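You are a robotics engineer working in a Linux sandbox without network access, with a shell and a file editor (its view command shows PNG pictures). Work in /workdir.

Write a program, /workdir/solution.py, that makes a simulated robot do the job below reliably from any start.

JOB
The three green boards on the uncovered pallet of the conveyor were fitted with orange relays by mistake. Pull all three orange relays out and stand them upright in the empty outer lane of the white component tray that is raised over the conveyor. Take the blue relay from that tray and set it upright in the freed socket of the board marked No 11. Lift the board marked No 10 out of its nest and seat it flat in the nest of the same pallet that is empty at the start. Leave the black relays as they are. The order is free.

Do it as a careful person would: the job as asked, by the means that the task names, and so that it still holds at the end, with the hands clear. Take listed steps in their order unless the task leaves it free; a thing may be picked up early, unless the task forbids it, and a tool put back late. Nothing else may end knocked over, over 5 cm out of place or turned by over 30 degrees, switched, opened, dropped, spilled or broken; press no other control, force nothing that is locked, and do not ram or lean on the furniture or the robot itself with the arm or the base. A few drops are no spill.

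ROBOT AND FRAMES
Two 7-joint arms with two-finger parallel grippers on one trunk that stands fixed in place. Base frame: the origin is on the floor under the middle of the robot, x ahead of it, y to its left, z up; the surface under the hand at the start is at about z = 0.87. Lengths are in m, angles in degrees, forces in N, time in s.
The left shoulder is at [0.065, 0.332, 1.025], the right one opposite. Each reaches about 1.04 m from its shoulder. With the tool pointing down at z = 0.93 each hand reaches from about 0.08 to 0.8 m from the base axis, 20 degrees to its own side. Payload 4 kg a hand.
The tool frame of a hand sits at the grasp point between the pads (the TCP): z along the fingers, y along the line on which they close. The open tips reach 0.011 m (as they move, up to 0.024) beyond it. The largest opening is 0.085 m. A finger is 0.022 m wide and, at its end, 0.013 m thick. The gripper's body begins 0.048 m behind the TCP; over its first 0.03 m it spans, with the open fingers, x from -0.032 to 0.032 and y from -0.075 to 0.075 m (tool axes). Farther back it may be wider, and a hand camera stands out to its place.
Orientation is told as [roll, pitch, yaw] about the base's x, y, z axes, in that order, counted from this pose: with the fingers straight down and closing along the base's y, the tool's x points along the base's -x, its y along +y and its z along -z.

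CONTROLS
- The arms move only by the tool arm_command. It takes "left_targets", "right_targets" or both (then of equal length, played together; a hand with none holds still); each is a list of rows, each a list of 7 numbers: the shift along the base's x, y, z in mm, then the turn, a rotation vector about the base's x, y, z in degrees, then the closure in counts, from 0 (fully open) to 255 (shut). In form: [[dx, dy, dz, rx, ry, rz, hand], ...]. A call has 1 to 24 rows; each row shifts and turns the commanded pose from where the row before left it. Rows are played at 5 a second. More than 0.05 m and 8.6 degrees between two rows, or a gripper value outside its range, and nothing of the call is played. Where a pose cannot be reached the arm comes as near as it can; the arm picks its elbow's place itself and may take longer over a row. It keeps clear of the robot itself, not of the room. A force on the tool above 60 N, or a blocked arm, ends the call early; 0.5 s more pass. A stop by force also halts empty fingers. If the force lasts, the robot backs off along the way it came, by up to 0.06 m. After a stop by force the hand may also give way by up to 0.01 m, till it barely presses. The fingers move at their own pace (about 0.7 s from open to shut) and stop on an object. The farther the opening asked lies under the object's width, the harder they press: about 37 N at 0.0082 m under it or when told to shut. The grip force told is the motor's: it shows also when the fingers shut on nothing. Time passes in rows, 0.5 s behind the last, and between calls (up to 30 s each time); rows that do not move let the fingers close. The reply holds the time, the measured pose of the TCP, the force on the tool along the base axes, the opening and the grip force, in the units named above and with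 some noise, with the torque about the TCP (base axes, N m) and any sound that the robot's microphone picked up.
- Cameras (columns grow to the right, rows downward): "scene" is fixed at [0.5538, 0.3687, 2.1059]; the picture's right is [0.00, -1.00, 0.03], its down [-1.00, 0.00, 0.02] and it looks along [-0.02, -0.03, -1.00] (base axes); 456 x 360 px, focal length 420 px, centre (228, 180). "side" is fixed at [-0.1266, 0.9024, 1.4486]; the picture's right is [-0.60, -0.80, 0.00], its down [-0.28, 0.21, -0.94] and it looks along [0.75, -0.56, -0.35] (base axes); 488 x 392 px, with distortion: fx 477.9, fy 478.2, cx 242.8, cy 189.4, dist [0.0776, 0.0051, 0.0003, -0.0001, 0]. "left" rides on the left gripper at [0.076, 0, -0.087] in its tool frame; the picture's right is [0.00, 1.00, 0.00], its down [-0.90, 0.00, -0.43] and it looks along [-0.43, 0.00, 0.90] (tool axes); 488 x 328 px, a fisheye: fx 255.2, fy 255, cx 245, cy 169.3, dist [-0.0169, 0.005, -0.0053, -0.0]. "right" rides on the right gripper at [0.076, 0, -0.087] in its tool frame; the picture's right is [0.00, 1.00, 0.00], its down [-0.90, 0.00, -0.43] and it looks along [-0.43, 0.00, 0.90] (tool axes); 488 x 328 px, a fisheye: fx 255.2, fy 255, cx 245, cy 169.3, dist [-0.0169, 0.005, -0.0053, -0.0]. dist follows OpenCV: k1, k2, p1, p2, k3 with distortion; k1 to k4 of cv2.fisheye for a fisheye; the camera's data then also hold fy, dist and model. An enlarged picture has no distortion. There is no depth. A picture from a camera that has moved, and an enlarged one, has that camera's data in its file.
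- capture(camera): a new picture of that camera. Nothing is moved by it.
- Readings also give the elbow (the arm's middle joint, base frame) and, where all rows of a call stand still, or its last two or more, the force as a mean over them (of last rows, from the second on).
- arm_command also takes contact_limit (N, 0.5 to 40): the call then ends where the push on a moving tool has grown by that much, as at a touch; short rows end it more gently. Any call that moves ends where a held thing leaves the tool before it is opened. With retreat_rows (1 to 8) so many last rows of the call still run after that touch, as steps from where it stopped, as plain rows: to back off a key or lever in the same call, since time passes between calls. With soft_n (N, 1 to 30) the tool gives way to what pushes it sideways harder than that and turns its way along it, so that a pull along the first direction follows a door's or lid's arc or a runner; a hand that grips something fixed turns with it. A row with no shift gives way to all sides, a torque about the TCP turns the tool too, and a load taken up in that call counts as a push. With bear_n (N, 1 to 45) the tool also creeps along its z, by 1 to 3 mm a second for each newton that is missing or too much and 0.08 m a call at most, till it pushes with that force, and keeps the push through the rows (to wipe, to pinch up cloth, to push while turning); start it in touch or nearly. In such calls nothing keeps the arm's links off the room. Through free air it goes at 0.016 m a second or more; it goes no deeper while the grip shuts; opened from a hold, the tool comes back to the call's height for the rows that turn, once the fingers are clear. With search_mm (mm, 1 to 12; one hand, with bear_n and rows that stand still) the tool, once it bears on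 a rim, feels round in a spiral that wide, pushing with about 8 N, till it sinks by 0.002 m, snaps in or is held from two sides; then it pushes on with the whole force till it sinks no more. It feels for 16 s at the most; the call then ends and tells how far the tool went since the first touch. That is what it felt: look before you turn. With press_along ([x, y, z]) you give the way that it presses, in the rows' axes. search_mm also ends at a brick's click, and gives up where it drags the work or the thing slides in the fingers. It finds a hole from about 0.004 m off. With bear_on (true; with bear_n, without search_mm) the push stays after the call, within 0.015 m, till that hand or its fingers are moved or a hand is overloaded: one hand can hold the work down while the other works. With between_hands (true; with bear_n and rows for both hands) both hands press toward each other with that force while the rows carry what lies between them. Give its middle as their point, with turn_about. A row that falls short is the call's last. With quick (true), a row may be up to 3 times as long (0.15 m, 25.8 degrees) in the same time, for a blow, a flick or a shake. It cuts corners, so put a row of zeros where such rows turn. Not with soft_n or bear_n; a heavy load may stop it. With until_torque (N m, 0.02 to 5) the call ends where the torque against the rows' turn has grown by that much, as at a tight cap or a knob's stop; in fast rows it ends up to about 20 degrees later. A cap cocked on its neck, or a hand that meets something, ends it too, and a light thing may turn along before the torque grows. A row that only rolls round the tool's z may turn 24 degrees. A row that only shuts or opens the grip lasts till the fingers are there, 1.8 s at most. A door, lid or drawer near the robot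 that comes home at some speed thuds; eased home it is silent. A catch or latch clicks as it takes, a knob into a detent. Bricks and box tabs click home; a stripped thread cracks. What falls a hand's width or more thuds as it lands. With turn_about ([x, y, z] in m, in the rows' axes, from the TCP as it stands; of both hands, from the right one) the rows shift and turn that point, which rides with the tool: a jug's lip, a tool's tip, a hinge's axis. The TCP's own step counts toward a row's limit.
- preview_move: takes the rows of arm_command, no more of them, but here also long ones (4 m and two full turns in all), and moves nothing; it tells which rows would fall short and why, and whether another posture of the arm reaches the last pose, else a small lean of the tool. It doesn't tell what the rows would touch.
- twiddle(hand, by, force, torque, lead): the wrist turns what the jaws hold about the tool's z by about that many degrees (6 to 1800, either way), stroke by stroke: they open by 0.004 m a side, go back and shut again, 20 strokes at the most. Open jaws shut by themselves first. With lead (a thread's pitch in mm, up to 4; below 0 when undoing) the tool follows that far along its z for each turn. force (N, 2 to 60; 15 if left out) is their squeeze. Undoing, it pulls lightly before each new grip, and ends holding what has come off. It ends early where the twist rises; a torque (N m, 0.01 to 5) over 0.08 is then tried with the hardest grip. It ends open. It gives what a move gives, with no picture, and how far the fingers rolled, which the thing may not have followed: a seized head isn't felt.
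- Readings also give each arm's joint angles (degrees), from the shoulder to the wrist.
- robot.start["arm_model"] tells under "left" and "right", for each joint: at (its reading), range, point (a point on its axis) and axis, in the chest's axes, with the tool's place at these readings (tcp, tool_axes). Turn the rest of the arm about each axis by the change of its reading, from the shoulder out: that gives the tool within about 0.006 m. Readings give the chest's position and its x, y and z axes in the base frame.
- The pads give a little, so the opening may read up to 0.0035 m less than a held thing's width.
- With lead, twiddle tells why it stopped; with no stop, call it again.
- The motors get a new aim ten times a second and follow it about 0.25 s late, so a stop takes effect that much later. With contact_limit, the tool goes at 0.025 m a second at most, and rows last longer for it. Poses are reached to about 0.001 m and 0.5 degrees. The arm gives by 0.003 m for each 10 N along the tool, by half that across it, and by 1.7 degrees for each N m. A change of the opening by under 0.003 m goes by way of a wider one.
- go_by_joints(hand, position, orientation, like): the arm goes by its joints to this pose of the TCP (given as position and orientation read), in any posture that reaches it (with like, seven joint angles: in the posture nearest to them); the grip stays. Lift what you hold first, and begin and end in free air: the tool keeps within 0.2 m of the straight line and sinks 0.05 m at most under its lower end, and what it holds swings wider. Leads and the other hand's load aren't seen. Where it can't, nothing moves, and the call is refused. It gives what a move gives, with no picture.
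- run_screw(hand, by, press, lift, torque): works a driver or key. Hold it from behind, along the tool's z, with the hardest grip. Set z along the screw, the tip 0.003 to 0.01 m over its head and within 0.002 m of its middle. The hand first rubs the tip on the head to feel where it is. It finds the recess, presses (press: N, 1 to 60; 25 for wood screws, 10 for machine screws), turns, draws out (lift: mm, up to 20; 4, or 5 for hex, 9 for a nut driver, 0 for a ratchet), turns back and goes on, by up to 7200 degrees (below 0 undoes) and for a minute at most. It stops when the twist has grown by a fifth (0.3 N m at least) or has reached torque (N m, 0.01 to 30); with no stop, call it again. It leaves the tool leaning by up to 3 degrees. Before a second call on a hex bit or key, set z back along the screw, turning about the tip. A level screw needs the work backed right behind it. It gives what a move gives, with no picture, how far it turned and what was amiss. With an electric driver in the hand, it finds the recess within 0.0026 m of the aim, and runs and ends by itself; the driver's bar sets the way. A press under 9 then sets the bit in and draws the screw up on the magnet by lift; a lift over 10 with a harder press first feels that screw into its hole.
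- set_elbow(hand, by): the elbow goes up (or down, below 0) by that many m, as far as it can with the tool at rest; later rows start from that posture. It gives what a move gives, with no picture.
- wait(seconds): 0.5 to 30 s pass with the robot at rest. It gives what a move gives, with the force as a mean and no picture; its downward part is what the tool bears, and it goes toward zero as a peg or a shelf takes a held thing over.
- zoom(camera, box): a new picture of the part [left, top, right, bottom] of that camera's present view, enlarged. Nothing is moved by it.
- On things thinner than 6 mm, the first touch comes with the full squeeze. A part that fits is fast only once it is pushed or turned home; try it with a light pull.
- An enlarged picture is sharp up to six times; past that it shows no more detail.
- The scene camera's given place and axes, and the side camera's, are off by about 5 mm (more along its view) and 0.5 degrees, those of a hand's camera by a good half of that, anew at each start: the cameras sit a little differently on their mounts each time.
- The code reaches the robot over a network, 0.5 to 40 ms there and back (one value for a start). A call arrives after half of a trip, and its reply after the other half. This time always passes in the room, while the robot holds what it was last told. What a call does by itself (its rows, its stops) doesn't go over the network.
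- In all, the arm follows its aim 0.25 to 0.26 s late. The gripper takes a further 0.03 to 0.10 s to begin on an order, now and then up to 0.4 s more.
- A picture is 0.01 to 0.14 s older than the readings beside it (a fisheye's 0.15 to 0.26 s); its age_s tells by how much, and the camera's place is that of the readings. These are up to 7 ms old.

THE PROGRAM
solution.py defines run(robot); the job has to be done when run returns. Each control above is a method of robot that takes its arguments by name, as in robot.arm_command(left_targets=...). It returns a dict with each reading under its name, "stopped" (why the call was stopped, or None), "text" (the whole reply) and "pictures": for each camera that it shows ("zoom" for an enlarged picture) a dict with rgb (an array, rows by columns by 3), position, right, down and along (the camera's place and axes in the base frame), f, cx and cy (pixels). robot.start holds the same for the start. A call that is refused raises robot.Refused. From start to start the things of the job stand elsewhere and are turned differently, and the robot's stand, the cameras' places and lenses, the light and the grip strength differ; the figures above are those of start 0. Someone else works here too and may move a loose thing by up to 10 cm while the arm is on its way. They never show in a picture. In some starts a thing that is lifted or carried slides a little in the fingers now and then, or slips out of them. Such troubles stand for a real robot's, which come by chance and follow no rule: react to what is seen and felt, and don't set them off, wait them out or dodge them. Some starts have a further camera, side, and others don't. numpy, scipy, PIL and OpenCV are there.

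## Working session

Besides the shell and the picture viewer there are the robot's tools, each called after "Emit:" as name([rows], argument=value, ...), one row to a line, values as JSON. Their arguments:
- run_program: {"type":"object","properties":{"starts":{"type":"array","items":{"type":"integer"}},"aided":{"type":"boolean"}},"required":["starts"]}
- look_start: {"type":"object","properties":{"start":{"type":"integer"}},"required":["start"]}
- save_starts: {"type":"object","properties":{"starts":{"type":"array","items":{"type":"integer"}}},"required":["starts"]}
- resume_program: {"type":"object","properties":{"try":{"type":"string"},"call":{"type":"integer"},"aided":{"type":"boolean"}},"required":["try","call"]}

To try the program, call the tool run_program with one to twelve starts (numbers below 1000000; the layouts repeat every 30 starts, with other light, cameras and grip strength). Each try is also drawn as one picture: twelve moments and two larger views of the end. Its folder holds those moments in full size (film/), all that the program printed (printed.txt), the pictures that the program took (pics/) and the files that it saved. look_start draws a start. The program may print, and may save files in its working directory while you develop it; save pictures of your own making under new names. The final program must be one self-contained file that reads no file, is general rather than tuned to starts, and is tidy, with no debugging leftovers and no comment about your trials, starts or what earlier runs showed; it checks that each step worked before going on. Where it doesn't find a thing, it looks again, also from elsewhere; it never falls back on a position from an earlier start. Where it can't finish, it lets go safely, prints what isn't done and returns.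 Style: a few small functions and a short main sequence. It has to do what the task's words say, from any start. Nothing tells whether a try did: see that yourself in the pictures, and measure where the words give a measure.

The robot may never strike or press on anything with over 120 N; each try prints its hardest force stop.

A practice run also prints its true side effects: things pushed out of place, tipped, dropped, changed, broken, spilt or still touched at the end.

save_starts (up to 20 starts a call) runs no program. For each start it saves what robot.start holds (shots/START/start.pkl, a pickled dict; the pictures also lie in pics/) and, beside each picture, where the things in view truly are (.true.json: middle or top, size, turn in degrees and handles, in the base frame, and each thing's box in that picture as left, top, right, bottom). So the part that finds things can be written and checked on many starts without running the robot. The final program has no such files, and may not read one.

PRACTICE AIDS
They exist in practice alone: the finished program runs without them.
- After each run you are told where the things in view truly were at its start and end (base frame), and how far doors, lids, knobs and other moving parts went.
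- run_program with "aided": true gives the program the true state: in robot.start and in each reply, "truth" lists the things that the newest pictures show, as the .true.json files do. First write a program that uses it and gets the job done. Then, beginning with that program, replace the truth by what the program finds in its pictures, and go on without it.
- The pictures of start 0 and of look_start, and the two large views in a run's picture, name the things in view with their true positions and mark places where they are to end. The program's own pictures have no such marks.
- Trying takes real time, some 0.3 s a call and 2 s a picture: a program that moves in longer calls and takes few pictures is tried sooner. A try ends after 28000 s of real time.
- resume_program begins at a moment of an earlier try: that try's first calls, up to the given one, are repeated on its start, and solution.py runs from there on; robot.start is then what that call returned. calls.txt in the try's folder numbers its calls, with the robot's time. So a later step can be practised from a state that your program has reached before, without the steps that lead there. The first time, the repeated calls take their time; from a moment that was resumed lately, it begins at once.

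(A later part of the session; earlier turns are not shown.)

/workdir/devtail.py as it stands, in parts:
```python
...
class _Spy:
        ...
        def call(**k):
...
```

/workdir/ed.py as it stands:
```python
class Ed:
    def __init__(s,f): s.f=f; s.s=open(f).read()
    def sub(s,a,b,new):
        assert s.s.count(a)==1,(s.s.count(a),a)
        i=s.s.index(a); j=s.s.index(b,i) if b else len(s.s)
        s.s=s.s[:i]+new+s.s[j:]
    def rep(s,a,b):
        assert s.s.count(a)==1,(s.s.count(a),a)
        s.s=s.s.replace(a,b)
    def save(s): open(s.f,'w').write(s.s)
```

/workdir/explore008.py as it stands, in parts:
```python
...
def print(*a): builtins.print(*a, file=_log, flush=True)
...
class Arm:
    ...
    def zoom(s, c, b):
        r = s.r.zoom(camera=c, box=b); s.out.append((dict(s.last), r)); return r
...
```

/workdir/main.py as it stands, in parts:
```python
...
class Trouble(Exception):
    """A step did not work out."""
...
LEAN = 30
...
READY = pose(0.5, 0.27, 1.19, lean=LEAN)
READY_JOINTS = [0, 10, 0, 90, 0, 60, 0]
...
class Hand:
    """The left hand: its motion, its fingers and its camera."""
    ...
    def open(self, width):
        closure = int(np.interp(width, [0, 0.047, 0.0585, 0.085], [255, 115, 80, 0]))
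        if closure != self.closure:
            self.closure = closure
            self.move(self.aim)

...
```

```bash
cd /workdir && sed -n 300,620p main.py
```

```text
    points, normals = [], []
    for a, b in zip(hull, np.roll(hull, -1)):
        side = corners[b] - corners[a]
        for share in np.linspace(0.06, 0.94, int(np.clip(np.linalg.norm(side) / 8, 1, 60))):
            points.append(CORNERS[a] + share * (CORNERS[b] - CORNERS[a]))
            normals.append([side[1], -side[0]] / np.linalg.norm(side))
    points, normals = np.array(points), np.array(normals)
    pixels = view.project(apply(relay, points))
    rounding = EDGE_RADIUS * view.lens["f"] / np.linalg.norm((view.camera - relay)[:3, 3])
    rgb = view.sample(pixels[:, None] + (np.arange(-reach, reach + 1)[:, None] + rounding) * normals[:, None])
    tint = rgb[..., 0 if colour == "orange" else 2] - rgb[..., 1]
    fall = -cv2.Sobel(cv2.GaussianBlur(tint, (7, 1), 1.5), -1, 1, 0, ksize=1)
    strength, at = map(np.array, zip(*(peak(line[None]) for line in fall)))
    clear = strength > max(3, 0.3 * np.percentile(strength, 75))
    return points, normals, pixels + at[:, 1:] * normals, clear


def fit_relay(views, colour, relay, spread, hand=None):
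    """Fit a relay to its outline. Gives the share of the outline that agrees, and the pose."""
    for reach in (40, 15, 8):
        outlines = [find_outline(view, colour, relay, reach) for view in views]
        points, _, _, clear = map(np.concatenate, zip(*outlines))
        hidden = False if hand is None else abs(apply(between(hand, relay), points)[:, 0]) < 0.013      # by the pads
        clear &= np.logical_not(hidden)

        def misfit(x):
            return np.concatenate([np.sum((view.project(apply(relay @ twist(x), points)) - pixels) * normals, 1)
                                   for view, (points, normals, pixels, _) in zip(views, outlines)])[clear]
        relay = relay @ twist(solve(misfit, spread))
    return np.sum(abs(misfit(np.zeros(6))) < 1.5) / (1 + len(clear) - np.sum(hidden)), relay


def tab_evidence(views, colour, relay):
    """Counts the rows of metal tabs that are seen where this pose has them, less those that are missing."""
    evidence = 0
    for view in views:
        for row in TAB_ROWS:
            eye = between(relay @ row, view.camera)[:3, 3]
            if eye[2] > 0.3 * np.linalg.norm(eye):
                shares = [relay_mask(view.plan(relay @ row @ pose(x), (0.0015, 0.001), 0.0005), colour).mean()
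                          for x in np.linspace(-0.0172, 0.0172, 5)]
                if min(shares[1::2]) > 0.4:
                    evidence += 1 if np.median(shares[::2]) < 0.25 else -1
    return evidence


def fit_upright(view, colour, relay):
    """The pose of a relay that stands about where it is thought to, or None."""
    share, relay = fit_relay([view], colour, relay, [9, 9, 9, 3, 3, 9])
    tabs = [tab_evidence([view], colour, relay @ pose(roll=roll)) for roll in (0, 90, 180, 270)]
    return relay if share > 0.7 and tilt_of(relay) < 6 and np.argmax(tabs) == 0 else None


def fit_fallen(views, colour, spot):
    """The pose of a relay that may lie any way, from several views of it, or None."""
    ways = np.array([f(np.radians(np.arange(0, 360, 20))) for f in (np.cos, np.sin)])
    extents = {}
    for view in views:
        contours = patches(relay_mask(view.rgb, colour))
        if contours and cv2.contourArea(patch := max(contours, key=cv2.contourArea)) > 2000:
            extents[view] = (patch[:, 0] @ ways).max(0)
    if len(extents) < 2:
        return None

    def misfit(relay):
        return np.ravel([(view.project(apply(relay, CORNERS * 1.04)) @ ways).max(0) - extent
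                         for view, extent in extents.items()]) / 4
    starts = [spot @ frame(turn, 0) for turn in Rotation.random(16, random_state=0)]
    rough = min((start @ twist(solve(lambda x: misfit(start @ twist(x)), [50] * 3 + [90] * 3)) for start in starts),
                key=lambda relay: abs(misfit(relay)).sum())
    fits = [fit_relay(extents, colour, rough @ pose(roll=roll), [9] * 6) for roll in (0, 90, 180, 270)]
    share, relay = max(fits, key=lambda fit: tab_evidence(views, colour, fit[1]) + 3 * fit[0])
    return relay if share > 0.25 else None


# ---------------------------------------------------------------- holding a relay

def relay_grips(relay):
    """Ways to hold a relay from above, as (hand pose, the relay's axis that the fingers close along)."""
    for axis, sign, lean in product(range(3), (1, -1), (LEAN, 40, 15, 0, -10)):
        x, y, z = sign * relay[:3, axis]
        across = pose(*relay[:3, 3], yaw=np.degrees(np.arctan2(-x, y)), roll=np.degrees(np.arcsin(z)))
        if abs(z) < 0.6 and abs(yaw_of(across)) < 135:
            yield across @ pose(z=0.008) @ pose(lean=lean) @ pose(z=0.014), axis


def upright_lean(held):
    """The hand's lean at which the relay that it holds is most nearly upright."""
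    return np.degrees(np.arctan2(held[0, 2], held[2, 2]))


def can_place(held):
    """Is a relay held across its width, at a lean that lets the hand stand it anywhere?"""
    return abs(held[1, 1]) > 0.9 and 20 < upright_lean(held) < 45


def righted(held):
    """The held relay over the origin, on its lowest edge, turned as far toward upright as the wrist allows."""
    lean = np.clip(upright_lean(held), -25, 55)
    relay = pose(yaw=-90 if lean > 5 else 90, lean=lean) @ held
    relay[:3, 3] = 0
    return raised(relay, EDGE_RADIUS - apply(relay, CORNERS)[:, 2].min())


def grip_cost(grip, relay):
    held, (yaw, lean, roll) = between(grip, relay), numbers_of(grip)[3:]
    detour = 0 if can_place(held) else 45 + tilt_of(righted(held)) - 15 * abs(held[1, 0])
    return detour + abs(roll) + 0.1 * abs(yaw) + 0.2 * abs(lean - LEAN)


# ---------------------------------------------------------------- the arm

class Hand:
    """The left hand: its motion, its fingers and its camera."""

    def __init__(self, robot):
        self.robot, self.closure, self.mount = robot, 0, CAMERA
        self.lens = robot.start["pictures"]["left"]
        self.note(robot.start)
        self.aim = self.pose

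    def note(self, reply):
        turn = Rotation.from_euler("xyz", reply["left_orientation"], degrees=True)
        self.pose = frame(turn, reply["left_position"]) @ pose(yaw=180)
        self.width, self.swivel = reply["left_gripper_width"], reply["left_joint angles"][2]

    def go_ready(self):
        self.move(raised(self.aim, max(0, READY[2, 3] - self.aim[2, 3])))
        try:
            self.note(self.robot.go_by_joints(hand="left", position=READY[:3, 3].tolist(),
                                              orientation=[0, LEAN, 180], like=READY_JOINTS))
        except self.robot.Refused as refusal:
            raise Trouble(refusal)
        self.aim = self.pose

    def raise_elbow(self):
        with suppress(self.robot.Refused):
            self.note(self.robot.set_elbow(hand="left", by=0.3))

    def rows(self, goals, step, turn=8):
        way = [self.aim]
        for goal in goals:
            start, end = numbers_of(way[-1]), numbers_of(goal)
            count = int(max(np.linalg.norm((end - start)[:3]) / step, abs(end - start)[3:].sum() / turn)) + 1
            way += [pose(*numbers) for numbers in np.linspace(start, end, count + 1)[1:]]
        return [[*(1000 * (b - a)[:3, 3]).tolist(), *turn_between(a, b).tolist(), self.closure]
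                for a, b in zip(way, way[1:])]

    def reaches(self, *goals):
        return "fall short" not in self.robot.preview_move(left_targets=self.rows(goals, 0.2, 30))["text"]

    def move(self, *goals, step=0.048, **touch):
        """Pass through the poses. True if a touch that was asked for ended the move."""
        rows = self.rows(goals, step)
        long_turn = np.abs(rows)[:, 3:6].sum() > 70             # lets the elbow sink toward the tray
        batch = 6 if long_turn else 24
        for first in range(0, len(rows), batch):
            reply = self.robot.arm_command(left_targets=rows[first:first + batch], **touch)
            self.note(reply)
            if reply["stopped"] or "out of reach" in reply["text"]:
                self.aim = self.pose
                if touch and "was asked" in reply["text"]:
                    return True
                raise Trouble(reply["stopped"]) if reply["stopped"] else OutOfReach("a pose is out of reach")
            if long_turn and abs(self.swivel) > SWIVEL:
                self.raise_elbow()
        self.aim = goals[-1]
        return False

    def align(self, point=(0, 0, 0), within=0.0005):
        """Trim the pose till a point that rides with the hand is where it was sent."""
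        goal = self.aim
        for _ in range(8):
            miss = apply(goal, point) - apply(self.pose, point)
            if abs(miss[:2]).max() < within and abs(miss[2]) < 0.0015:
                return
            self.move(pose(*0.6 * miss) @ goal)
            self.aim = goal

    def open(self, width):
        closure = int(np.interp(width, [0, 0.047, 0.0585, 0.085], [255, 115, 80, 0]))
        if closure != self.closure:
            self.closure = closure
            self.move(self.aim)

    def look(self, points=None):
        """A picture taken at rest; with points, enlarged on the part that holds them."""
        self.move(self.aim)
        camera = self.pose @ self.mount
        if points is None:
            return View(self.robot.capture(camera="left")["pictures"]["left"], camera)
        pixels = View(self.lens, camera).project(points)
        size = self.lens["rgb"].shape[1::-1]
        half = min(np.ptp(pixels, axis=0).max() / 2 + 14, size[1] / 2)
        middle = np.clip((pixels.min(0) + pixels.max(0)) / 2, half, np.subtract(size, half))
        box = np.r_[middle - half, middle + half].round().astype(int).tolist()
        return View(self.robot.zoom(camera="left", box=box)["pictures"]["zoom"], camera)


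# ---------------------------------------------------------------- the work

class Cell:
    """What is known of the cell, and the steps of the job."""

    def __init__(self, robot):
        self.robot, self.hand = robot, Hand(robot)
        self.pallet = self.tray = self.nest = None
        self.boards = {}
        self.surveyed = self.board_placed = False
        self.placed = []                                # (colour, pose) of the relays that stand right
        self.loose = []                                 # (colour, rough pose) of the others
        self.bad_grips = []
        self.viewpoint = (0, 0)                         # shifts the camera, to look from elsewhere

    # getting about

    def by_tray(self, T):
        return T[1, 3] > self.tray[1, 3] - 0.27

    def over(self, T, clearance=CLEARANCE):
        """The pose raised, if need be, to a clearance over the pallet or the tray."""
        return raised(T, max(0, (self.tray if self.by_tray(T) else self.pallet)[2, 3] + clearance - T[2, 3]))

    def way_to(self, goal, clearance):
        """Up, across and down to a pose. The climb to the tray's height is made over the pallet."""
        way = [self.over(self.hand.aim, clearance), self.over(goal, clearance), goal]
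        if self.by_tray(way[0]) != self.by_tray(goal):
            x = max(way[:2], key=self.by_tray)[0, 3]
            way.insert(1, pose(max(0.57, x), self.pallet[1, 3] + 0.14, self.tray[2, 3] + CLEARANCE, lean=LEAN))
        return way

    def hover(self, T, height, yaw=0, lean=LEAN):
        """Bring the camera to that height over a place, or near it, with the fingers out of its way."""
        turned = pose(yaw=yaw, lean=lean)
        goal = pose(*T[:3, 3] + [*self.viewpoint, height] - apply(turned, self.hand.mount[:3, 3])) @ turned
        goal[1, 3] = max(goal[1, 3], self.pallet[1, 3] - 0.2)      # the cell's side wall
        with suppress(OutOfReach):
            if abs(self.hand.swivel) > SWIVEL:
                self.hand.move(*self.way_to(READY, 0.08))
                self.hand.go_ready()
            self.hand.move(*self.way_to(self.over(goal, 0.065), 0.08))
        self.hand.open(0.085)

    # finding things

    def overviews(self):
        yield View(self.robot.capture(camera="scene")["pictures"]["scene"])
        self.hand.go_ready()
        for y in (0, 0.25):
            self.hand.move(pose(0.05, y, 0.03) @ READY)
            yield self.hand.look()

    def survey(self):
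        """Find the pallet and the tray from above, then measure them with the hand camera."""
        pallet = tray = None
        for view in self.overviews():
            pallet = find_pallet(view) if pallet is None else pallet
            if pallet is not None:
                tray = find_tray(view, flat(pallet @ pose(y=0.3), TRAY_HEIGHT), (0.12, 0.6), range(-6, 7, 2))
                if tray is not None:
                    break
        else:
            raise Trouble("the pallet or the tray is not in view")
        self.pallet, self.tray = pallet, tray
        self.hand.go_ready()
        self.measure_pallet()
        self.hover(tray @ pose(-0.02), 0.25)
        tray = find_tray(self.hand.look(), pose(*tray[:3, 3], yaw_of(self.pallet)), (0.05, 0.05))
        if tray is None:
            raise Trouble("the tray is not in view")
        self.tray, self.surveyed = tray, True

    def measure_pallet(self):
        """Find the boards, fit the camera's mount to their marks, read their labels and place the empty nest."""
        boards, views = [], []
        for side in (1, -1):
            self.hover(self.pallet @ pose(y=side * 0.093), 0.27, lean=22)
            views.append(self.hand.look())
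            boards += [find_board(views[-1], self.pallet @ pose(x, side * 0.093), (0.05, 0.05))
                       for x in (-0.075, 0.075)]
        boards = [board for board in boards if board is not None]
        if len(boards) != 3:
            raise Trouble(f"{len(boards)} boards are in view instead of three")
        for yaw, lean, back in ((60, 15, 0), (0, 0, -0.1), (-60, 15, 0), (0, 35, 0.02)):
            self.hover(self.pallet @ pose(-back), 0.25, yaw, lean)
            views.append(self.hand.look())
        for reach in (0.009, 0.003):
            boards = self.calibrate(views, boards, reach)
        numbers = []
        for board in boards:
            self.hover(board @ LABEL @ pose(0.035), 0.18)
            numbers.append(read_label(self.hand.look(apply(board @ LABEL, MARKS / 6)), board))
        if set(numbers) != {None, 10, 11}:
            raise Trouble("the labels No 10 and No 11 could not be read")
        self.boards = dict(zip(numbers, boards))
        corner, *others = sorted(boards, key=lambda a: sum(apart(a, b) for b in boards))
        self.nest = others[0] @ pose(*apply(np.linalg.inv(corner), others[1][:3, 3]))
        self.pallet = flat(pose(*(others[0][:3, 3] + others[1][:3, 3]) / 2, yaw_of(corner)), corner[2, 3])

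    def calibrate(self, views, boards, reach):
        """Fit the camera's mount and the boards' poses together."""
        marks = [sum((find_marks(view, board, reach) for view in views), []) for board in boards]
        if min(map(len, marks)) < 8:
            raise Trouble("too few corner marks are in view")

        def moved(x):
            return [board @ twist([dx, dy, x[6], 0, 0, turn])
                    for board, (dx, dy, turn) in zip(boards, x[7:].reshape(3, 3))]
        x = solve(lambda x: np.concatenate([mark_errors(m, b, twist(x[:6])) for m, b in zip(marks, moved(x))]),
                  [5] * 3 + [1] * 3 + [10] * 10)
        self.hand.mount = self.hand.mount @ twist(x[:6])
        for view in views:
            view.camera = view.camera @ twist(x[:6])
        return moved(x)

    def locate_board(self, number):
        """Measure a board from close by, wherever it lies now."""
        for x, y, height in ((-0.02, 0, 0.22), (-0.04, -0.02, 0.24), (-0.02, 0.03, 0.23), (0.04, 0, 0.27)):
            around = flat(self.boards[number], self.pallet[2, 3])
            self.hover(around @ pose(x, y), height, lean=20)
            rough = find_board(self.hand.look(), around, (0.09, 0.06), 24)
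```

```bash
cd /workdir && sed -n 620,900p main.py
```

```text
            rough = find_board(self.hand.look(), around, (0.09, 0.06), 24)
            if rough is not None:
                self.boards[number] = rough
                board = fit_board(self.hand.look(apply(rough, MARKS)), rough, 0.008)
                if board is not None:
                    self.boards[number] = board
                    return board
        raise Trouble(f"board No {number} is not in view")

    def known_relays(self):
        return [relay for _, relay in self.placed + self.loose]

    def missing(self):
        """The colour of each relay that is not accounted for."""
        known = [colour for colour, _ in self.placed + self.loose]
        return [colour for colour, count in COUNTS.items() for _ in range(count - known.count(colour))]

    def find_relays(self):
        """Look over the pallet, the conveyor beside it and the white lanes; again from elsewhere if need be."""
        places = [self.pallet @ pose(y=y) for y in (-0.07, 0.12, 0.27)]
        places += [self.tray @ pose(y=y * LANE_PITCH / 2) for y in (-1, 1)]
        for x, place in product((-0.04, 0.04), places):
            if self.missing():
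                self.hover(place @ pose(x), 0.24)
                view = self.hand.look().without(self.known_relays(), 1.5)
                for colour in set(self.missing()):
                    self.loose += [(colour, raised(blob, -RELAY[2] / 2))
                                   for blob in find_blobs(view, colour, raised(place, RELAY[2]), (0.23, 0.17))
                                   if np.all(abs(between(place, blob)[:2, 3]) < (0.2, 0.13))]

    def look_at_relay(self, spot, growth):
        view = self.hand.look(apply(spot, CORNERS * growth))
        return view.without([other for other in self.known_relays() if apart(other, spot) > 0.02], 1.2)

    def locate_relay(self, colour, spot):
        """Measure the relay that is nearest to a spot: from straight above, and from around if it has fallen."""
        for _ in range(4):
            top = flat(spot, spot[2, 3] + RELAY[2] / 2)
            self.hover(top, 0.17)
            blobs = find_blobs(self.hand.look().without(self.known_relays(), 1.2), colour, top, (0.14, 0.12))
            if not blobs:
                raise Trouble("it is not where it was")
            spot = raised(blobs[0], -RELAY[2] / 2)
            if apart(spot, top) < 0.008:
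                break
        views = [self.look_at_relay(spot, 1.3)]
        relay = fit_upright(views[0], colour, spot)
        if relay is None:
            for x, y in ((-0.05, 0.07), (-0.06, -0.06), (0.04, -0.07)):
                self.hover(pose(x, y) @ spot, 0.185, lean=25)
                views.append(self.look_at_relay(pose(*spot[:3, 3]), (1.7, 2.7, 2.5)))
            relay = fit_fallen(views, colour, spot)
        if relay is None:
            raise Trouble("it cannot be told how it lies")
        return relay

    # handling things

    def take(self, grip, opening, width):
        """Come down on a thing, square to the closing line, and close the fingers on it."""
        hand = self.hand
        near = grip @ pose(lean=-numbers_of(grip)[4]) @ pose(z=0.03) @ pose(lean=numbers_of(grip)[4])
        hand.move(*self.way_to(self.over(near, 0.075), 0.075))
        hand.open(opening)
        hand.align(within=0.0007)
        touched = hand.move(near, grip, step=0.005, contact_limit=5)
        if touched and hand.pose[2, 3] > grip[2, 3] + 0.007:
            self.bad_grips.append(grip)
            raise Trouble("the fingers touched something on the way down")
        hand.open(0)
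        if abs(hand.width - width) > 0.004:
            self.bad_grips.append(grip)
            hand.open(opening)
            raise Trouble("the grip missed")

    def carry(self, thing, goal, fit, opening, clearance, slack=0.0022):
        """Bring the held thing from its pose to the goal and let go. If that fails, put it back."""
        hand, source, width = self.hand, self.hand.aim, self.hand.width

        def measured(held):
            seen = fit(hand.pose @ held)
            if hand.width < width - 0.008:
                raise Trouble("it slipped out of the fingers")
            return held if seen is None else between(hand.pose, seen)
        gripped = between(hand.pose, thing)
        try:
            hand.move(raised(source, 0.024), step=0.008)
            held = measured(gripped)
            if held[2, 3] < gripped[2, 3] - 0.008:
                raise Trouble("it slid in the fingers")
            hand.move(*self.way_to(raised(goal, min(0.035, clearance / 2)) @ np.linalg.inv(held), clearance))
            self.seat(held, goal, measured, slack)
        except Trouble:
            if hand.width > width - 0.008:
                if apart(hand.aim, source) > 0.005:
                    with suppress(Trouble):
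                        hand.move(*self.way_to(raised(source, 0.03), clearance))
                hand.move(raised(hand.aim, -0.3), step=0.003, contact_limit=4)
            raise
        finally:
            hand.open(opening)
            hand.move(raised(hand.aim, 0.04), step=0.015)

    def seat(self, held, goal, measured, slack):
        """Lower the held thing till it touches at the goal's height; it is measured anew, as it may slide."""
        hand = self.hand
        for _ in range(5):
            held = measured(held)
            touched = hand.move(raised(goal, 0.01) @ np.linalg.inv(held), step=0.005, contact_limit=6)
            if not touched:
                hand.align(held[:3, 3], within=0.0004)
                touched = hand.move(raised(hand.aim, -0.013 - slack), step=0.0015, contact_limit=4)
            held = measured(held)
            if touched and (hand.pose @ held)[2, 3] - goal[2, 3] < slack:
                return
            hand.move(raised(hand.aim, 0.01), step=0.005)
        raise Trouble("it does not seat")

    def has_room(self, grip):
        """Can the hand come down to a pose past the cell's side wall and the tray's edge and handle?"""
        outline = apply(grip, HAND_OUTLINE)
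        x, y, z = (outline - self.tray[:3, 3]).T
        under_tray = grip[2, 3] < self.tray[2, 3] and np.any((z < 0.05) & (y > np.where(abs(x) < 0.1, -0.195, -0.135)))
        return not under_tray and outline[:, 1].min() > self.pallet[1, 3] - 0.285

    def choose_grip(self, relay):
        """The best way to hold a relay that is in reach and has not failed already."""
        for grip, axis in sorted(relay_grips(relay), key=lambda way: grip_cost(way[0], relay)):
            failed = any(apart(grip, bad) < 0.012 and np.linalg.norm(turn_between(grip, bad)) < 20
                         for bad in self.bad_grips)
            if self.has_room(grip) and not failed and self.hand.reaches(self.over(grip), grip):
                return grip, axis
        raise Trouble("no grip is left to try")

    def fit_held(self, colour, guess):
        """A held relay's pose, or None. It can slide over the pads and turn about the closing line."""
        closing = abs(between(guess, self.hand.pose)[:3, 1])
        spread = np.r_[9 - 6 * closing, 0.5 + 8.5 * closing]
        views = [self.hand.look(apply(guess, CORNERS * 1.3))]
        share, relay = max((fit_relay(views, colour, raised(guess, -slide), spread, self.hand.pose)
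                            for slide in (0, 0.014)), key=lambda fit: fit[0])
        return relay if share > 0.8 else None

    # the steps of the job

    def socket(self):
        return flat(self.boards[11], self.pallet[2, 3]) @ SOCKET

    def is_home(self, colour, relay):
        off = between(self.socket() if colour == "blue" else self.tray @ OUTER_LANE, relay)
        room = RELAY[:2] / 2 + 0.002 if colour == "blue" else LANE_HALF
        return np.all(abs(apply(off, CORNERS)[:, :2]) < room) and abs(off[2, 3]) < 0.0035 and tilt_of(relay) < 4

    def free_home(self, colour):
        if colour == "blue":
            self.locate_board(11)
        for home in [self.socket()] if colour == "blue" else [self.tray @ OUTER_LANE @ pose(x) for x in SLOTS]:
            if all(apart(home, other) > 0.06 for other in self.known_relays()):
                return home
        raise Trouble(f"the {colour} relay's place is not free")

    def spare_place(self):
        """The floor of the nest that is empty now, where a fallen relay is stood up."""
        empty = max(NESTS, key=lambda nest: min(apart(self.pallet @ pose(*nest), b) for b in self.boards.values()))
        return self.pallet @ pose(*empty + [-0.015 * np.sign(empty[0]), 0.015], -0.002)

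    def move_relay(self, colour, spot):
        """Bring a relay home; one that can't be held the right way goes by way of the empty nest."""
        home = self.free_home(colour)
        for _ in range(6):
            relay = self.locate_relay(colour, spot)
            if self.is_home(colour, relay):
                self.placed.append((colour, relay))
                return
            grip, axis = self.choose_grip(relay)
            held = between(grip, relay)
            if can_place(held):
                spot, slack = home @ pose(yaw=0 if held[0, 0] > 0 else 180), 0.0022
            else:
                spot, slack = self.spare_place() @ righted(held), 0.012
            self.take(grip, RELAY[axis] + 0.015, RELAY[axis])
            self.carry(relay, spot, lambda guess: self.fit_held(colour, guess), RELAY[axis] + 0.015, CLEARANCE, slack)
        raise Trouble("it does not stand right")

    def board_is_home(self):
        off = between(self.nest, self.locate_board(10))
        self.board_placed = bool(np.all(abs(off[:3, 3]) < [0.003, 0.003, 0.0015]) and tilt_of(off) < 1.2)
        return self.board_placed

    def move_board(self):
        for _ in range(3):
            if self.board_is_home():
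                return
            board = self.boards[10]
            if any(min(apart(other, board), apart(other, self.nest)) < 0.09 for other in self.known_relays()):
                raise Trouble("a relay is in the way of board No 10")
            self.take(board @ BOARD_GRIP, 0.0585, BOARD_GRIP_WIDTH)
            try:
                self.carry(board, self.nest, lambda guess: fit_board(self.hand.look(), guess, 0.008), 0.0585, 0.05)
            finally:
                self.boards[10] = self.hand.pose @ np.linalg.inv(BOARD_GRIP)
        raise Trouble("board No 10 does not lie flat")

    # keeping track

    def stand_back(self):
        """Go to where the hand is clear of everything and sees both the pallet and the outer lane."""
        self.hover(self.pallet @ pose(-0.06, 0.29), 0.39, lean=25)

    def still_home(self, colour, relay):
        """Check a placed relay from where the hand is, and from close by if there is doubt."""
        for close in (False, True):
            if close:
                self.hover(relay, 0.185)
            share, seen = fit_relay([self.look_at_relay(relay, 1.3)], colour, relay, [5, 5, 1, 1, 1, 5])
            if share > 0.5 and self.is_home(colour, seen):
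                return True
        return False

    def board_still_home(self):
        board = find_board(self.hand.look(), self.nest, (0.02, 0.02), 0)
        return (board is not None and apart(board, self.nest) < 0.006) or self.board_is_home()

    def take_stock(self):
        """Check what was placed and find the other relays; those that can wait come after the blue one."""
        def rank(colour, spot):
            waits = any(apart(spot, board @ SOCKET) < 0.02 for number, board in self.boards.items() if number != 11)
            return 1 if colour == "blue" else 2 * waits
        self.loose = []
        self.stand_back()
        self.board_placed = self.board_placed and self.board_still_home()
        self.placed = [entry for entry in self.placed if self.still_home(*entry)]
        self.find_relays()
        self.loose.sort(key=lambda entry: rank(*entry))

    def left_to_do(self):
        jobs = [f"place {'the' if COUNTS[colour] == 1 else 'an'} {colour} relay"
                for colour in [colour for colour, _ in self.loose] + self.missing()]
        return jobs + ([] if self.board_placed else ["seat board No 10 in the empty nest"])


def work(cell, tries):
    """One pass over what is left to do; True if there was nothing more to try."""
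    def may_try(spot):
        tries.append(spot)
        return sum(apart(spot, other) < 0.02 for other in tries) <= 5
    cell.take_stock()
    finished = True
    for entry in cell.loose:
        if may_try(entry[1]):
            cell.loose, finished = [other for other in cell.loose if other is not entry], False
            cell.move_relay(*entry)
    if not cell.board_placed and may_try(cell.boards[10]):
        finished = False
        cell.move_board()
    return finished


def run(robot):
    cell, tries = Cell(robot), []
    for viewpoint in 8 * [(0.02, 0.015), (-0.02, -0.015), (0, 0), (0.02, -0.015), (-0.02, 0.015)]:
        try:
            if not cell.surveyed:
                cell.survey()
            if work(cell, tries):
                break
        except Trouble as trouble:
            print("Setback:", trouble)
            cell.viewpoint = viewpoint
    if cell.tray is not None:
        with suppress(Trouble):
            cell.stand_back()
    for job in cell.left_to_do():
        print("Not done:", job)
```

```bash
cd /workdir && cat brief.py && cat scen_gap.py && python3 brief.py 021_start0 | cut -c1-220 | head -120
```

```text
import sys,re
for run in sys.argv[1:]:
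    print('==',run)
    for l in open(f'runs/{run}/log.txt'):
        if re.search(r'raised|INJECT|left the tool|stopped in|REFUSED|Traceback|Error|fit_fallen|choose_grip|out of reach',l) and 'was asked' not in l:
            print(re.sub(r" F \[.*?\]| q \[.*?\]","",l.rstrip())[:190])

_mr = Cell.move_relay
def _plant(self, colour, spot):
    if _state.get('planted'): return _mr(self, colour, spot)
    _state['planted'] = True
    relay = self.locate_relay(colour, spot); grip, axis = self.choose_grip(relay); self.take(grip, 0.047, 0.032)
    h = self.hand; h.move(raised(h.aim, 0.06), step=0.01)
    x, y, yaw = _rng.uniform(-0.12, 0.03), _rng.uniform(0.25, 0.275), _rng.uniform(-40, 40)
    h.move(self.pallet @ pose(x, y, 0.075, yaw, 30)); h.open(0.06); h.move(raised(h.aim, 0.03))
    raise Trouble('planted %.3f %.3f %.0f' % (x, y, yaw))
Cell.move_relay = _plant
== 021_start0
  * choose_grip [] -> [<667.1 299.7 969.0 | r0.2 l30.0 y-0.0>, 1]
  * fit_fallen [orange] -> <535.5 417.2 839.9 | r-10.7 l60.4 y11.7>
  * choose_grip [] -> [<526.4 418.6 858.5 | r-6.8 l39.8 y6.8>, 1]
  ! take raised the fingers touched something on the way down
  * fit_fallen [orange] -> <535.0 418.2 843.7 | r4.2 l-1.9 y-177.2>
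  * choose_grip [] -> [<534.6 411.2 863.8 | r-2.2 l30.0 y93.9>, 0]
140 set 168.6 [0.5298, 0.3951, 1.0116] [1.7, 29.2, -100.8] w 0.0848  left hand out of reach, approached as far as the arm can: row 1
  ! take raised the fingers touched something on the way down
  * fit_fallen [orange] -> <535.6 416.5 840.8 | r-15.8 l60.1 y16.1>
  * choose_grip [] -> [<544.9 409.2 858.5 | r32.2 l26.0 y72.5>, 2]
184 set 222.5 [0.5488, 0.3663, 1.0199] [-11.4, 26.0, -154.4] w 0.0848  left hand out of reach, approached as far as the arm can: row 1
187 set 226.6 [0.5588, 0.406, 1.0092] [-32.2, 26.3, -108.0] w 0.0848  left hand out of reach, approached as far as the arm can: row 1
  ! take raised the fingers touched something on the way down
  * fit_fallen [orange] -> <535.3 416.6 841.4 | r-15.1 l60.2 y15.4>
  * choose_grip [] -> [<545.7 413.8 860.5 | r-29.1 l-8.8 y-96.7>, 2]
  ! take raised the fingers touched something on the way down
  * choose_grip [] -> [<535.2 422.7 862.4 | r-1.0 l15.0 y-87.1>, 0]
270 set 324.5 [0.5044, 0.4276, 1.1384] [0.4, 24.1, 146.7] w 0.0849  left hand out of reach, approached as far as the arm can: row 1
  ! take raised the grip missed
282 set 349.1 [0.5302, 0.4389, 1.1787] [0.7, 19.6, 133.1] w 0.0648  left hand out of reach, approached as far as the arm can: row 1
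284 set 351.7 [0.5254, 0.4545, 1.2121] [0.4, 24.0, 173.2] w 0.0648  left hand out of reach, approached as far as the arm can: row 1
286 set 353.4 [0.5242, 0.4568, 1.2176] [0.5, 24.7, -179.9] w 0.0648  left hand out of reach, approached as far as the arm can: row 1
  * fit_fallen [orange] -> <534.7 421.4 835.4 | r-112.0 l85.8 y-68.1>
  * choose_grip [] -> [<537.1 419.9 857.1 | r3.9 l-10.0 y0.6>, 1]
  ! take raised the fingers touched something on the way down
  ! locate_relay raised it is not where it was
  * choose_grip [] -> [<543.8 747.3 1099.8 | r0.5 l30.0 y-0.3>, 1]
  * choose_grip [] -> [<517.1 112.7 969.0 | r0.0 l30.0 y0.0>, 1]
  ! carry raised it slid in the fingers
  * choose_grip [] -> [<517.7 112.9 969.0 | r0.2 l30.0 y-0.7>, 1]
  * choose_grip [] -> [<517.4 297.0 968.8 | r0.5 l30.0 y-0.2>, 1]
  ! locate_relay raised it is not where it was
  * fit_fallen [orange] -> <534.6 419.4 835.5 | r147.3 l87.3 y32.9>
  * choose_grip [] -> [<535.5 417.0 857.2 | r-2.3 l-10.0 y-90.2>, 2]
  ! take raised the fingers touched something on the way down
```

```bash
cd /workdir && python3 brief.py 021_start2 | cut -c1-220 | head -80; ls runs/021_start2 runs/021_start2/pics | head -30
```

```text
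== 021_start2
  * choose_grip [] -> [<617.0 299.6 968.2 | r0.4 l30.0 y-0.1>, 1]
  * choose_grip [] -> [<494.1 713.2 1099.0 | r-0.1 l30.0 y0.1>, 1]
122 arm 138.5 [0.4961, 0.7132, 1.1244] [-0.1, 30.1, -179.9] w 0.0 stopped in row 1 (left hand): the held thing left the tool; the commanded pose is now the measured o
  ! fit_held raised stopped in row 1 (left hand): the held thing left the tool; the commanded pose is now the
  ! carry raised stopped in row 1 (left hand): the held thing left the tool; the commanded pose is now the
  * choose_grip [] -> [<496.0 708.7 1098.5 | r3.7 l29.9 y-11.7>, 1]
  * choose_grip [] -> [<467.4 112.4 967.7 | r1.3 l30.0 y-0.6>, 1]
  * choose_grip [] -> [<467.1 299.3 968.3 | r0.2 l30.0 y0.0>, 1]
runs/021_start2:
calls.txt
film
film.png
log.txt
pics
printed.txt
solution.py
views.pkl

runs/021_start2/pics:
000_left.json
000_left.png
000_right.json
000_right.png
000_scene.json
000_scene.png
000_side.json
000_side.png
001_scene.json
001_scene.png
007_left.json
007_left.png
011_left.json
011_left.png
014_left.json
014_left.png
019_left.json
019_left.png
024_left.json
```

```bash
cd /workdir && python3 - <<'EOF'
from ed import Ed
e = Ed('main.py')
e.rep('''        try:
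            self.note(self.robot.go_by_joints(hand="left", position=READY[:3, 3].tolist(),
                                              orientation=[0, LEAN, 180], like=READY_JOINTS))
        except self.robot.Refused as refusal:
            raise Trouble(refusal)
        self.aim = self.pose
''','''        self.note(self.call("go_by_joints", hand="left", position=READY[:3, 3].tolist(),
                            orientation=[0, LEAN, 180], like=READY_JOINTS))
        self.aim = self.pose
''')
e.rep('''    def note(self, reply):
''','''    def call(self, control, **arguments):
        try:
            return getattr(self.robot, control)(**arguments)
        except self.robot.Refused as refusal:
            raise Trouble(refusal)

    def note(self, reply):
''')
e.rep('''        with suppress(self.robot.Refused):
            self.note(self.robot.set_elbow(hand="left", by=0.3))
''','''        with suppress(Trouble):
            self.note(self.call("set_elbow", hand="left", by=0.3))
''')
e.rep('''self.robot.preview_move(left_targets=''','''self.call("preview_move", left_targets=''')
e.rep('''self.robot.arm_command(left_targets=''','''self.call("arm_command", left_targets=''')
e.rep('''self.robot.capture(camera="left")''','''self.call("capture", camera="left")''')
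e.rep('''self.robot.zoom(camera="left", box=box)''','''self.call("zoom", camera="left", box=box)''')
e.rep('''self.robot.capture(camera="scene")''','''self.hand.call("capture", camera="scene")''')
e.rep('''self.robot, self.hand = robot, Hand(robot)''','''self.hand = Hand(robot)''')
e.save()
EOF
grep -n "self.robot" main.py; awk 'length>120' main.py; python3 -m pyflakes main.py 2>&1 | head
python3 - <<'EOF'
import ast,re,collections
src=open('/workdir/main.py').read()
t=ast.parse(src)
names=set()
for n in ast.walk(t):
    if isinstance(n,(ast.FunctionDef,ast.ClassDef)): names.add(n.name)
for n in t.body:
    if isinstance(n,ast.Assign):
        for x in ast.walk(n.targets[0]):
            if isinstance(x,ast.Name): names.add(x.id)
print([n for n in names if len(re.findall(r'\b'+n+r'\b',src))<2])
print(re.findall(r'open\(["\']|truth|pickle|np\.load|imwrite|\.save',src))
EOF
cat devtail.py | head -80
```

```text
416:        self.robot, self.closure, self.mount = robot, 0, CAMERA
423:            return getattr(self.robot, control)(**arguments)
424:        except self.robot.Refused as refusal:
python3.13: No module named pyflakes
[]
[]


# ================= practice-only logging
import pickle as _pk, traceback as _tb, time as _time
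_log = open('log.txt', 'w'); _views = []; _state = {'truth': None, 'n': 0}
def _p(*a): print(*a, file=_log, flush=True)
def _f(T):
    if isinstance(T, np.ndarray) and T.shape == (4, 4):
        e = Rotation.from_matrix(T[:3, :3]).as_euler('xyz', degrees=True)
        return '<%.1f %.1f %.1f | r%.1f l%.1f y%.1f>' % (*T[:3, 3] * 1000, e[0], -e[1], e[2])
    if isinstance(T, (list, tuple)): return '[' + ', '.join(map(_f, T)) + ']'
    if isinstance(T, dict): return '{' + ', '.join(f'{k}: {_f(v)}' for k, v in T.items()) + '}'
    if isinstance(T, (float, np.floating)): return '%.3f' % T
    if isinstance(T, View): return 'view%s' % getattr(T, 'n', '?')
    if callable(T) or isinstance(T, (Cell, Hand)): return ''
    return str(T)
def _wrap(owner, name, args=True):
    fn = globals().get(name) if owner is None else getattr(owner, name, None)
    if fn is None: return
    def w(*a, **k):
        try: r = fn(*a, **k)
        except Trouble as e:
            _p('  !', name, 'raised', str(e)[:90]); raise
        _p('  *', name, _f([x for x in a if args or isinstance(x, (View, str))]), '->', _f(r)); return r
    if owner is None: globals()[name] = w
    else: setattr(owner, name, w)
for _n in ('find_pattern', 'fit_board', 'fit_upright', 'fit_fallen', 'read_label', 'find_blobs'): _wrap(None, _n, False)
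for _n in ('calibrate', 'fit_held', 'take_stock', 'choose_grip', 'still_home', 'board_still_home'): _wrap(Cell, _n, False)
for _n in ('locate_relay', 'take', 'carry', 'is_home', 'board_is_home'): _wrap(Cell, _n)
_fr = fit_relay
def fit_relay(*a, **k):
    r = _fr(*a, **k); _state['share'] = r[0]; _p('    share %.2f' % r[0], _f(r[1])); return r
_look = Hand.look
def _look2(self, *a, **k):
    v = _look(self, *a, **k); v.n = _state['n']
    _views.append(dict(n=v.n, hand=self.pose, mount=self.mount, lens={k: x for k, x in v.lens.items() if k != 'rgb'})); return v
Hand.look = _look2
class _Spy:
    def __init__(s, r): s.r = r; s.start = r.start; s.Refused = r.Refused
    def __getattr__(s, name):
        def call(**k):
            rows = k.get('left_targets') if name == 'arm_command' else None
            drop = (DROPS and rows and len(rows) >= 5 and rows[0][6] == 255 and _state.get('w', 0) > 0.02 and len(k) == 1
                    and _state.setdefault('drops', 0) < DROPS and _rng.random() < 0.6)
            try:
                if drop:
                    _state['drops'] += 1; i = int(_rng.integers(0, len(rows) - 1))
                    s.r.arm_command(left_targets=rows[:i] + [x[:6] + [20] for x in rows[i:i + 2]]); _state['n'] += 1
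                    r = dict(s.r.arm_command(left_targets=[[0] * 6 + [255]])); r['stopped'] = 'INJECTED drop in row %d of %d' % (i, len(rows))
                else: r = getattr(s.r, name)(**k)
                if 'left_gripper_width' in r: _state['w'] = r['left_gripper_width']
            except Exception as e:
                _p('REFUSED', name, e); raise
            _state['n'] += 1
            if name == 'set_elbow': _p('   ELBOW', r['left_elbow'], r['text'].split(chr(10))[0][:150])
            if 'left_position' in r:
                odd = r.get('stopped') or ''
                extra = [x for x in r['text'].split('\n') if 'reach' in x or 'sound' in x or 'hear' in x or 'thud' in x]
                if odd or extra or name != 'arm_command' or len(k['left_targets']) > 1:
                    _p(_state['n'], name[:3], r['time'], r['left_position'], r['left_orientation'], 'F', r['left_ft_force'], 'w', r['left_gripper_width'], 'q', [round(q) for q in r['left_joint angles']], odd[:100], *extra)
            if r.get('truth'):
                t = [(x['name'][:5], *[round(c * 1000) for c in x['centre']], round(x['yaw']), x['tilt']) for x in r['truth'] if x['name'] in ('relay', 'circuit board')]
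                if _state['truth'] is None: _state['truth'] = []; _state['blue'] = max(x[2] for x in t if x[3] > 1000)
                t = [x for x in t if x[2] < (_state['blue'] + 45 if x[0] == 'relay' else 420)]
                new = [x for x in t if x not in _state['truth']]; _state['truth'] = _state['truth'][-25:] + new
                if new: _p('      truth', _state['n'], new)
            return r
        return call
_run = run
DROPS = 0
def run(robot):
    global _rng; _rng = np.random.default_rng(int(np.asarray(robot.start['pictures']['left']['rgb']).sum()))
    try: _run(_Spy(robot))
    except Exception: _p(_tb.format_exc()); print(_tb.format_exc()[-600:])
    _pk.dump(_views, open('views.pkl', 'wb'))
```

```bash
cd /workdir && cp main.py solution.py && python3 -c "import solution" && cmp main.py solution.py && echo ready
```

```text
ready
```

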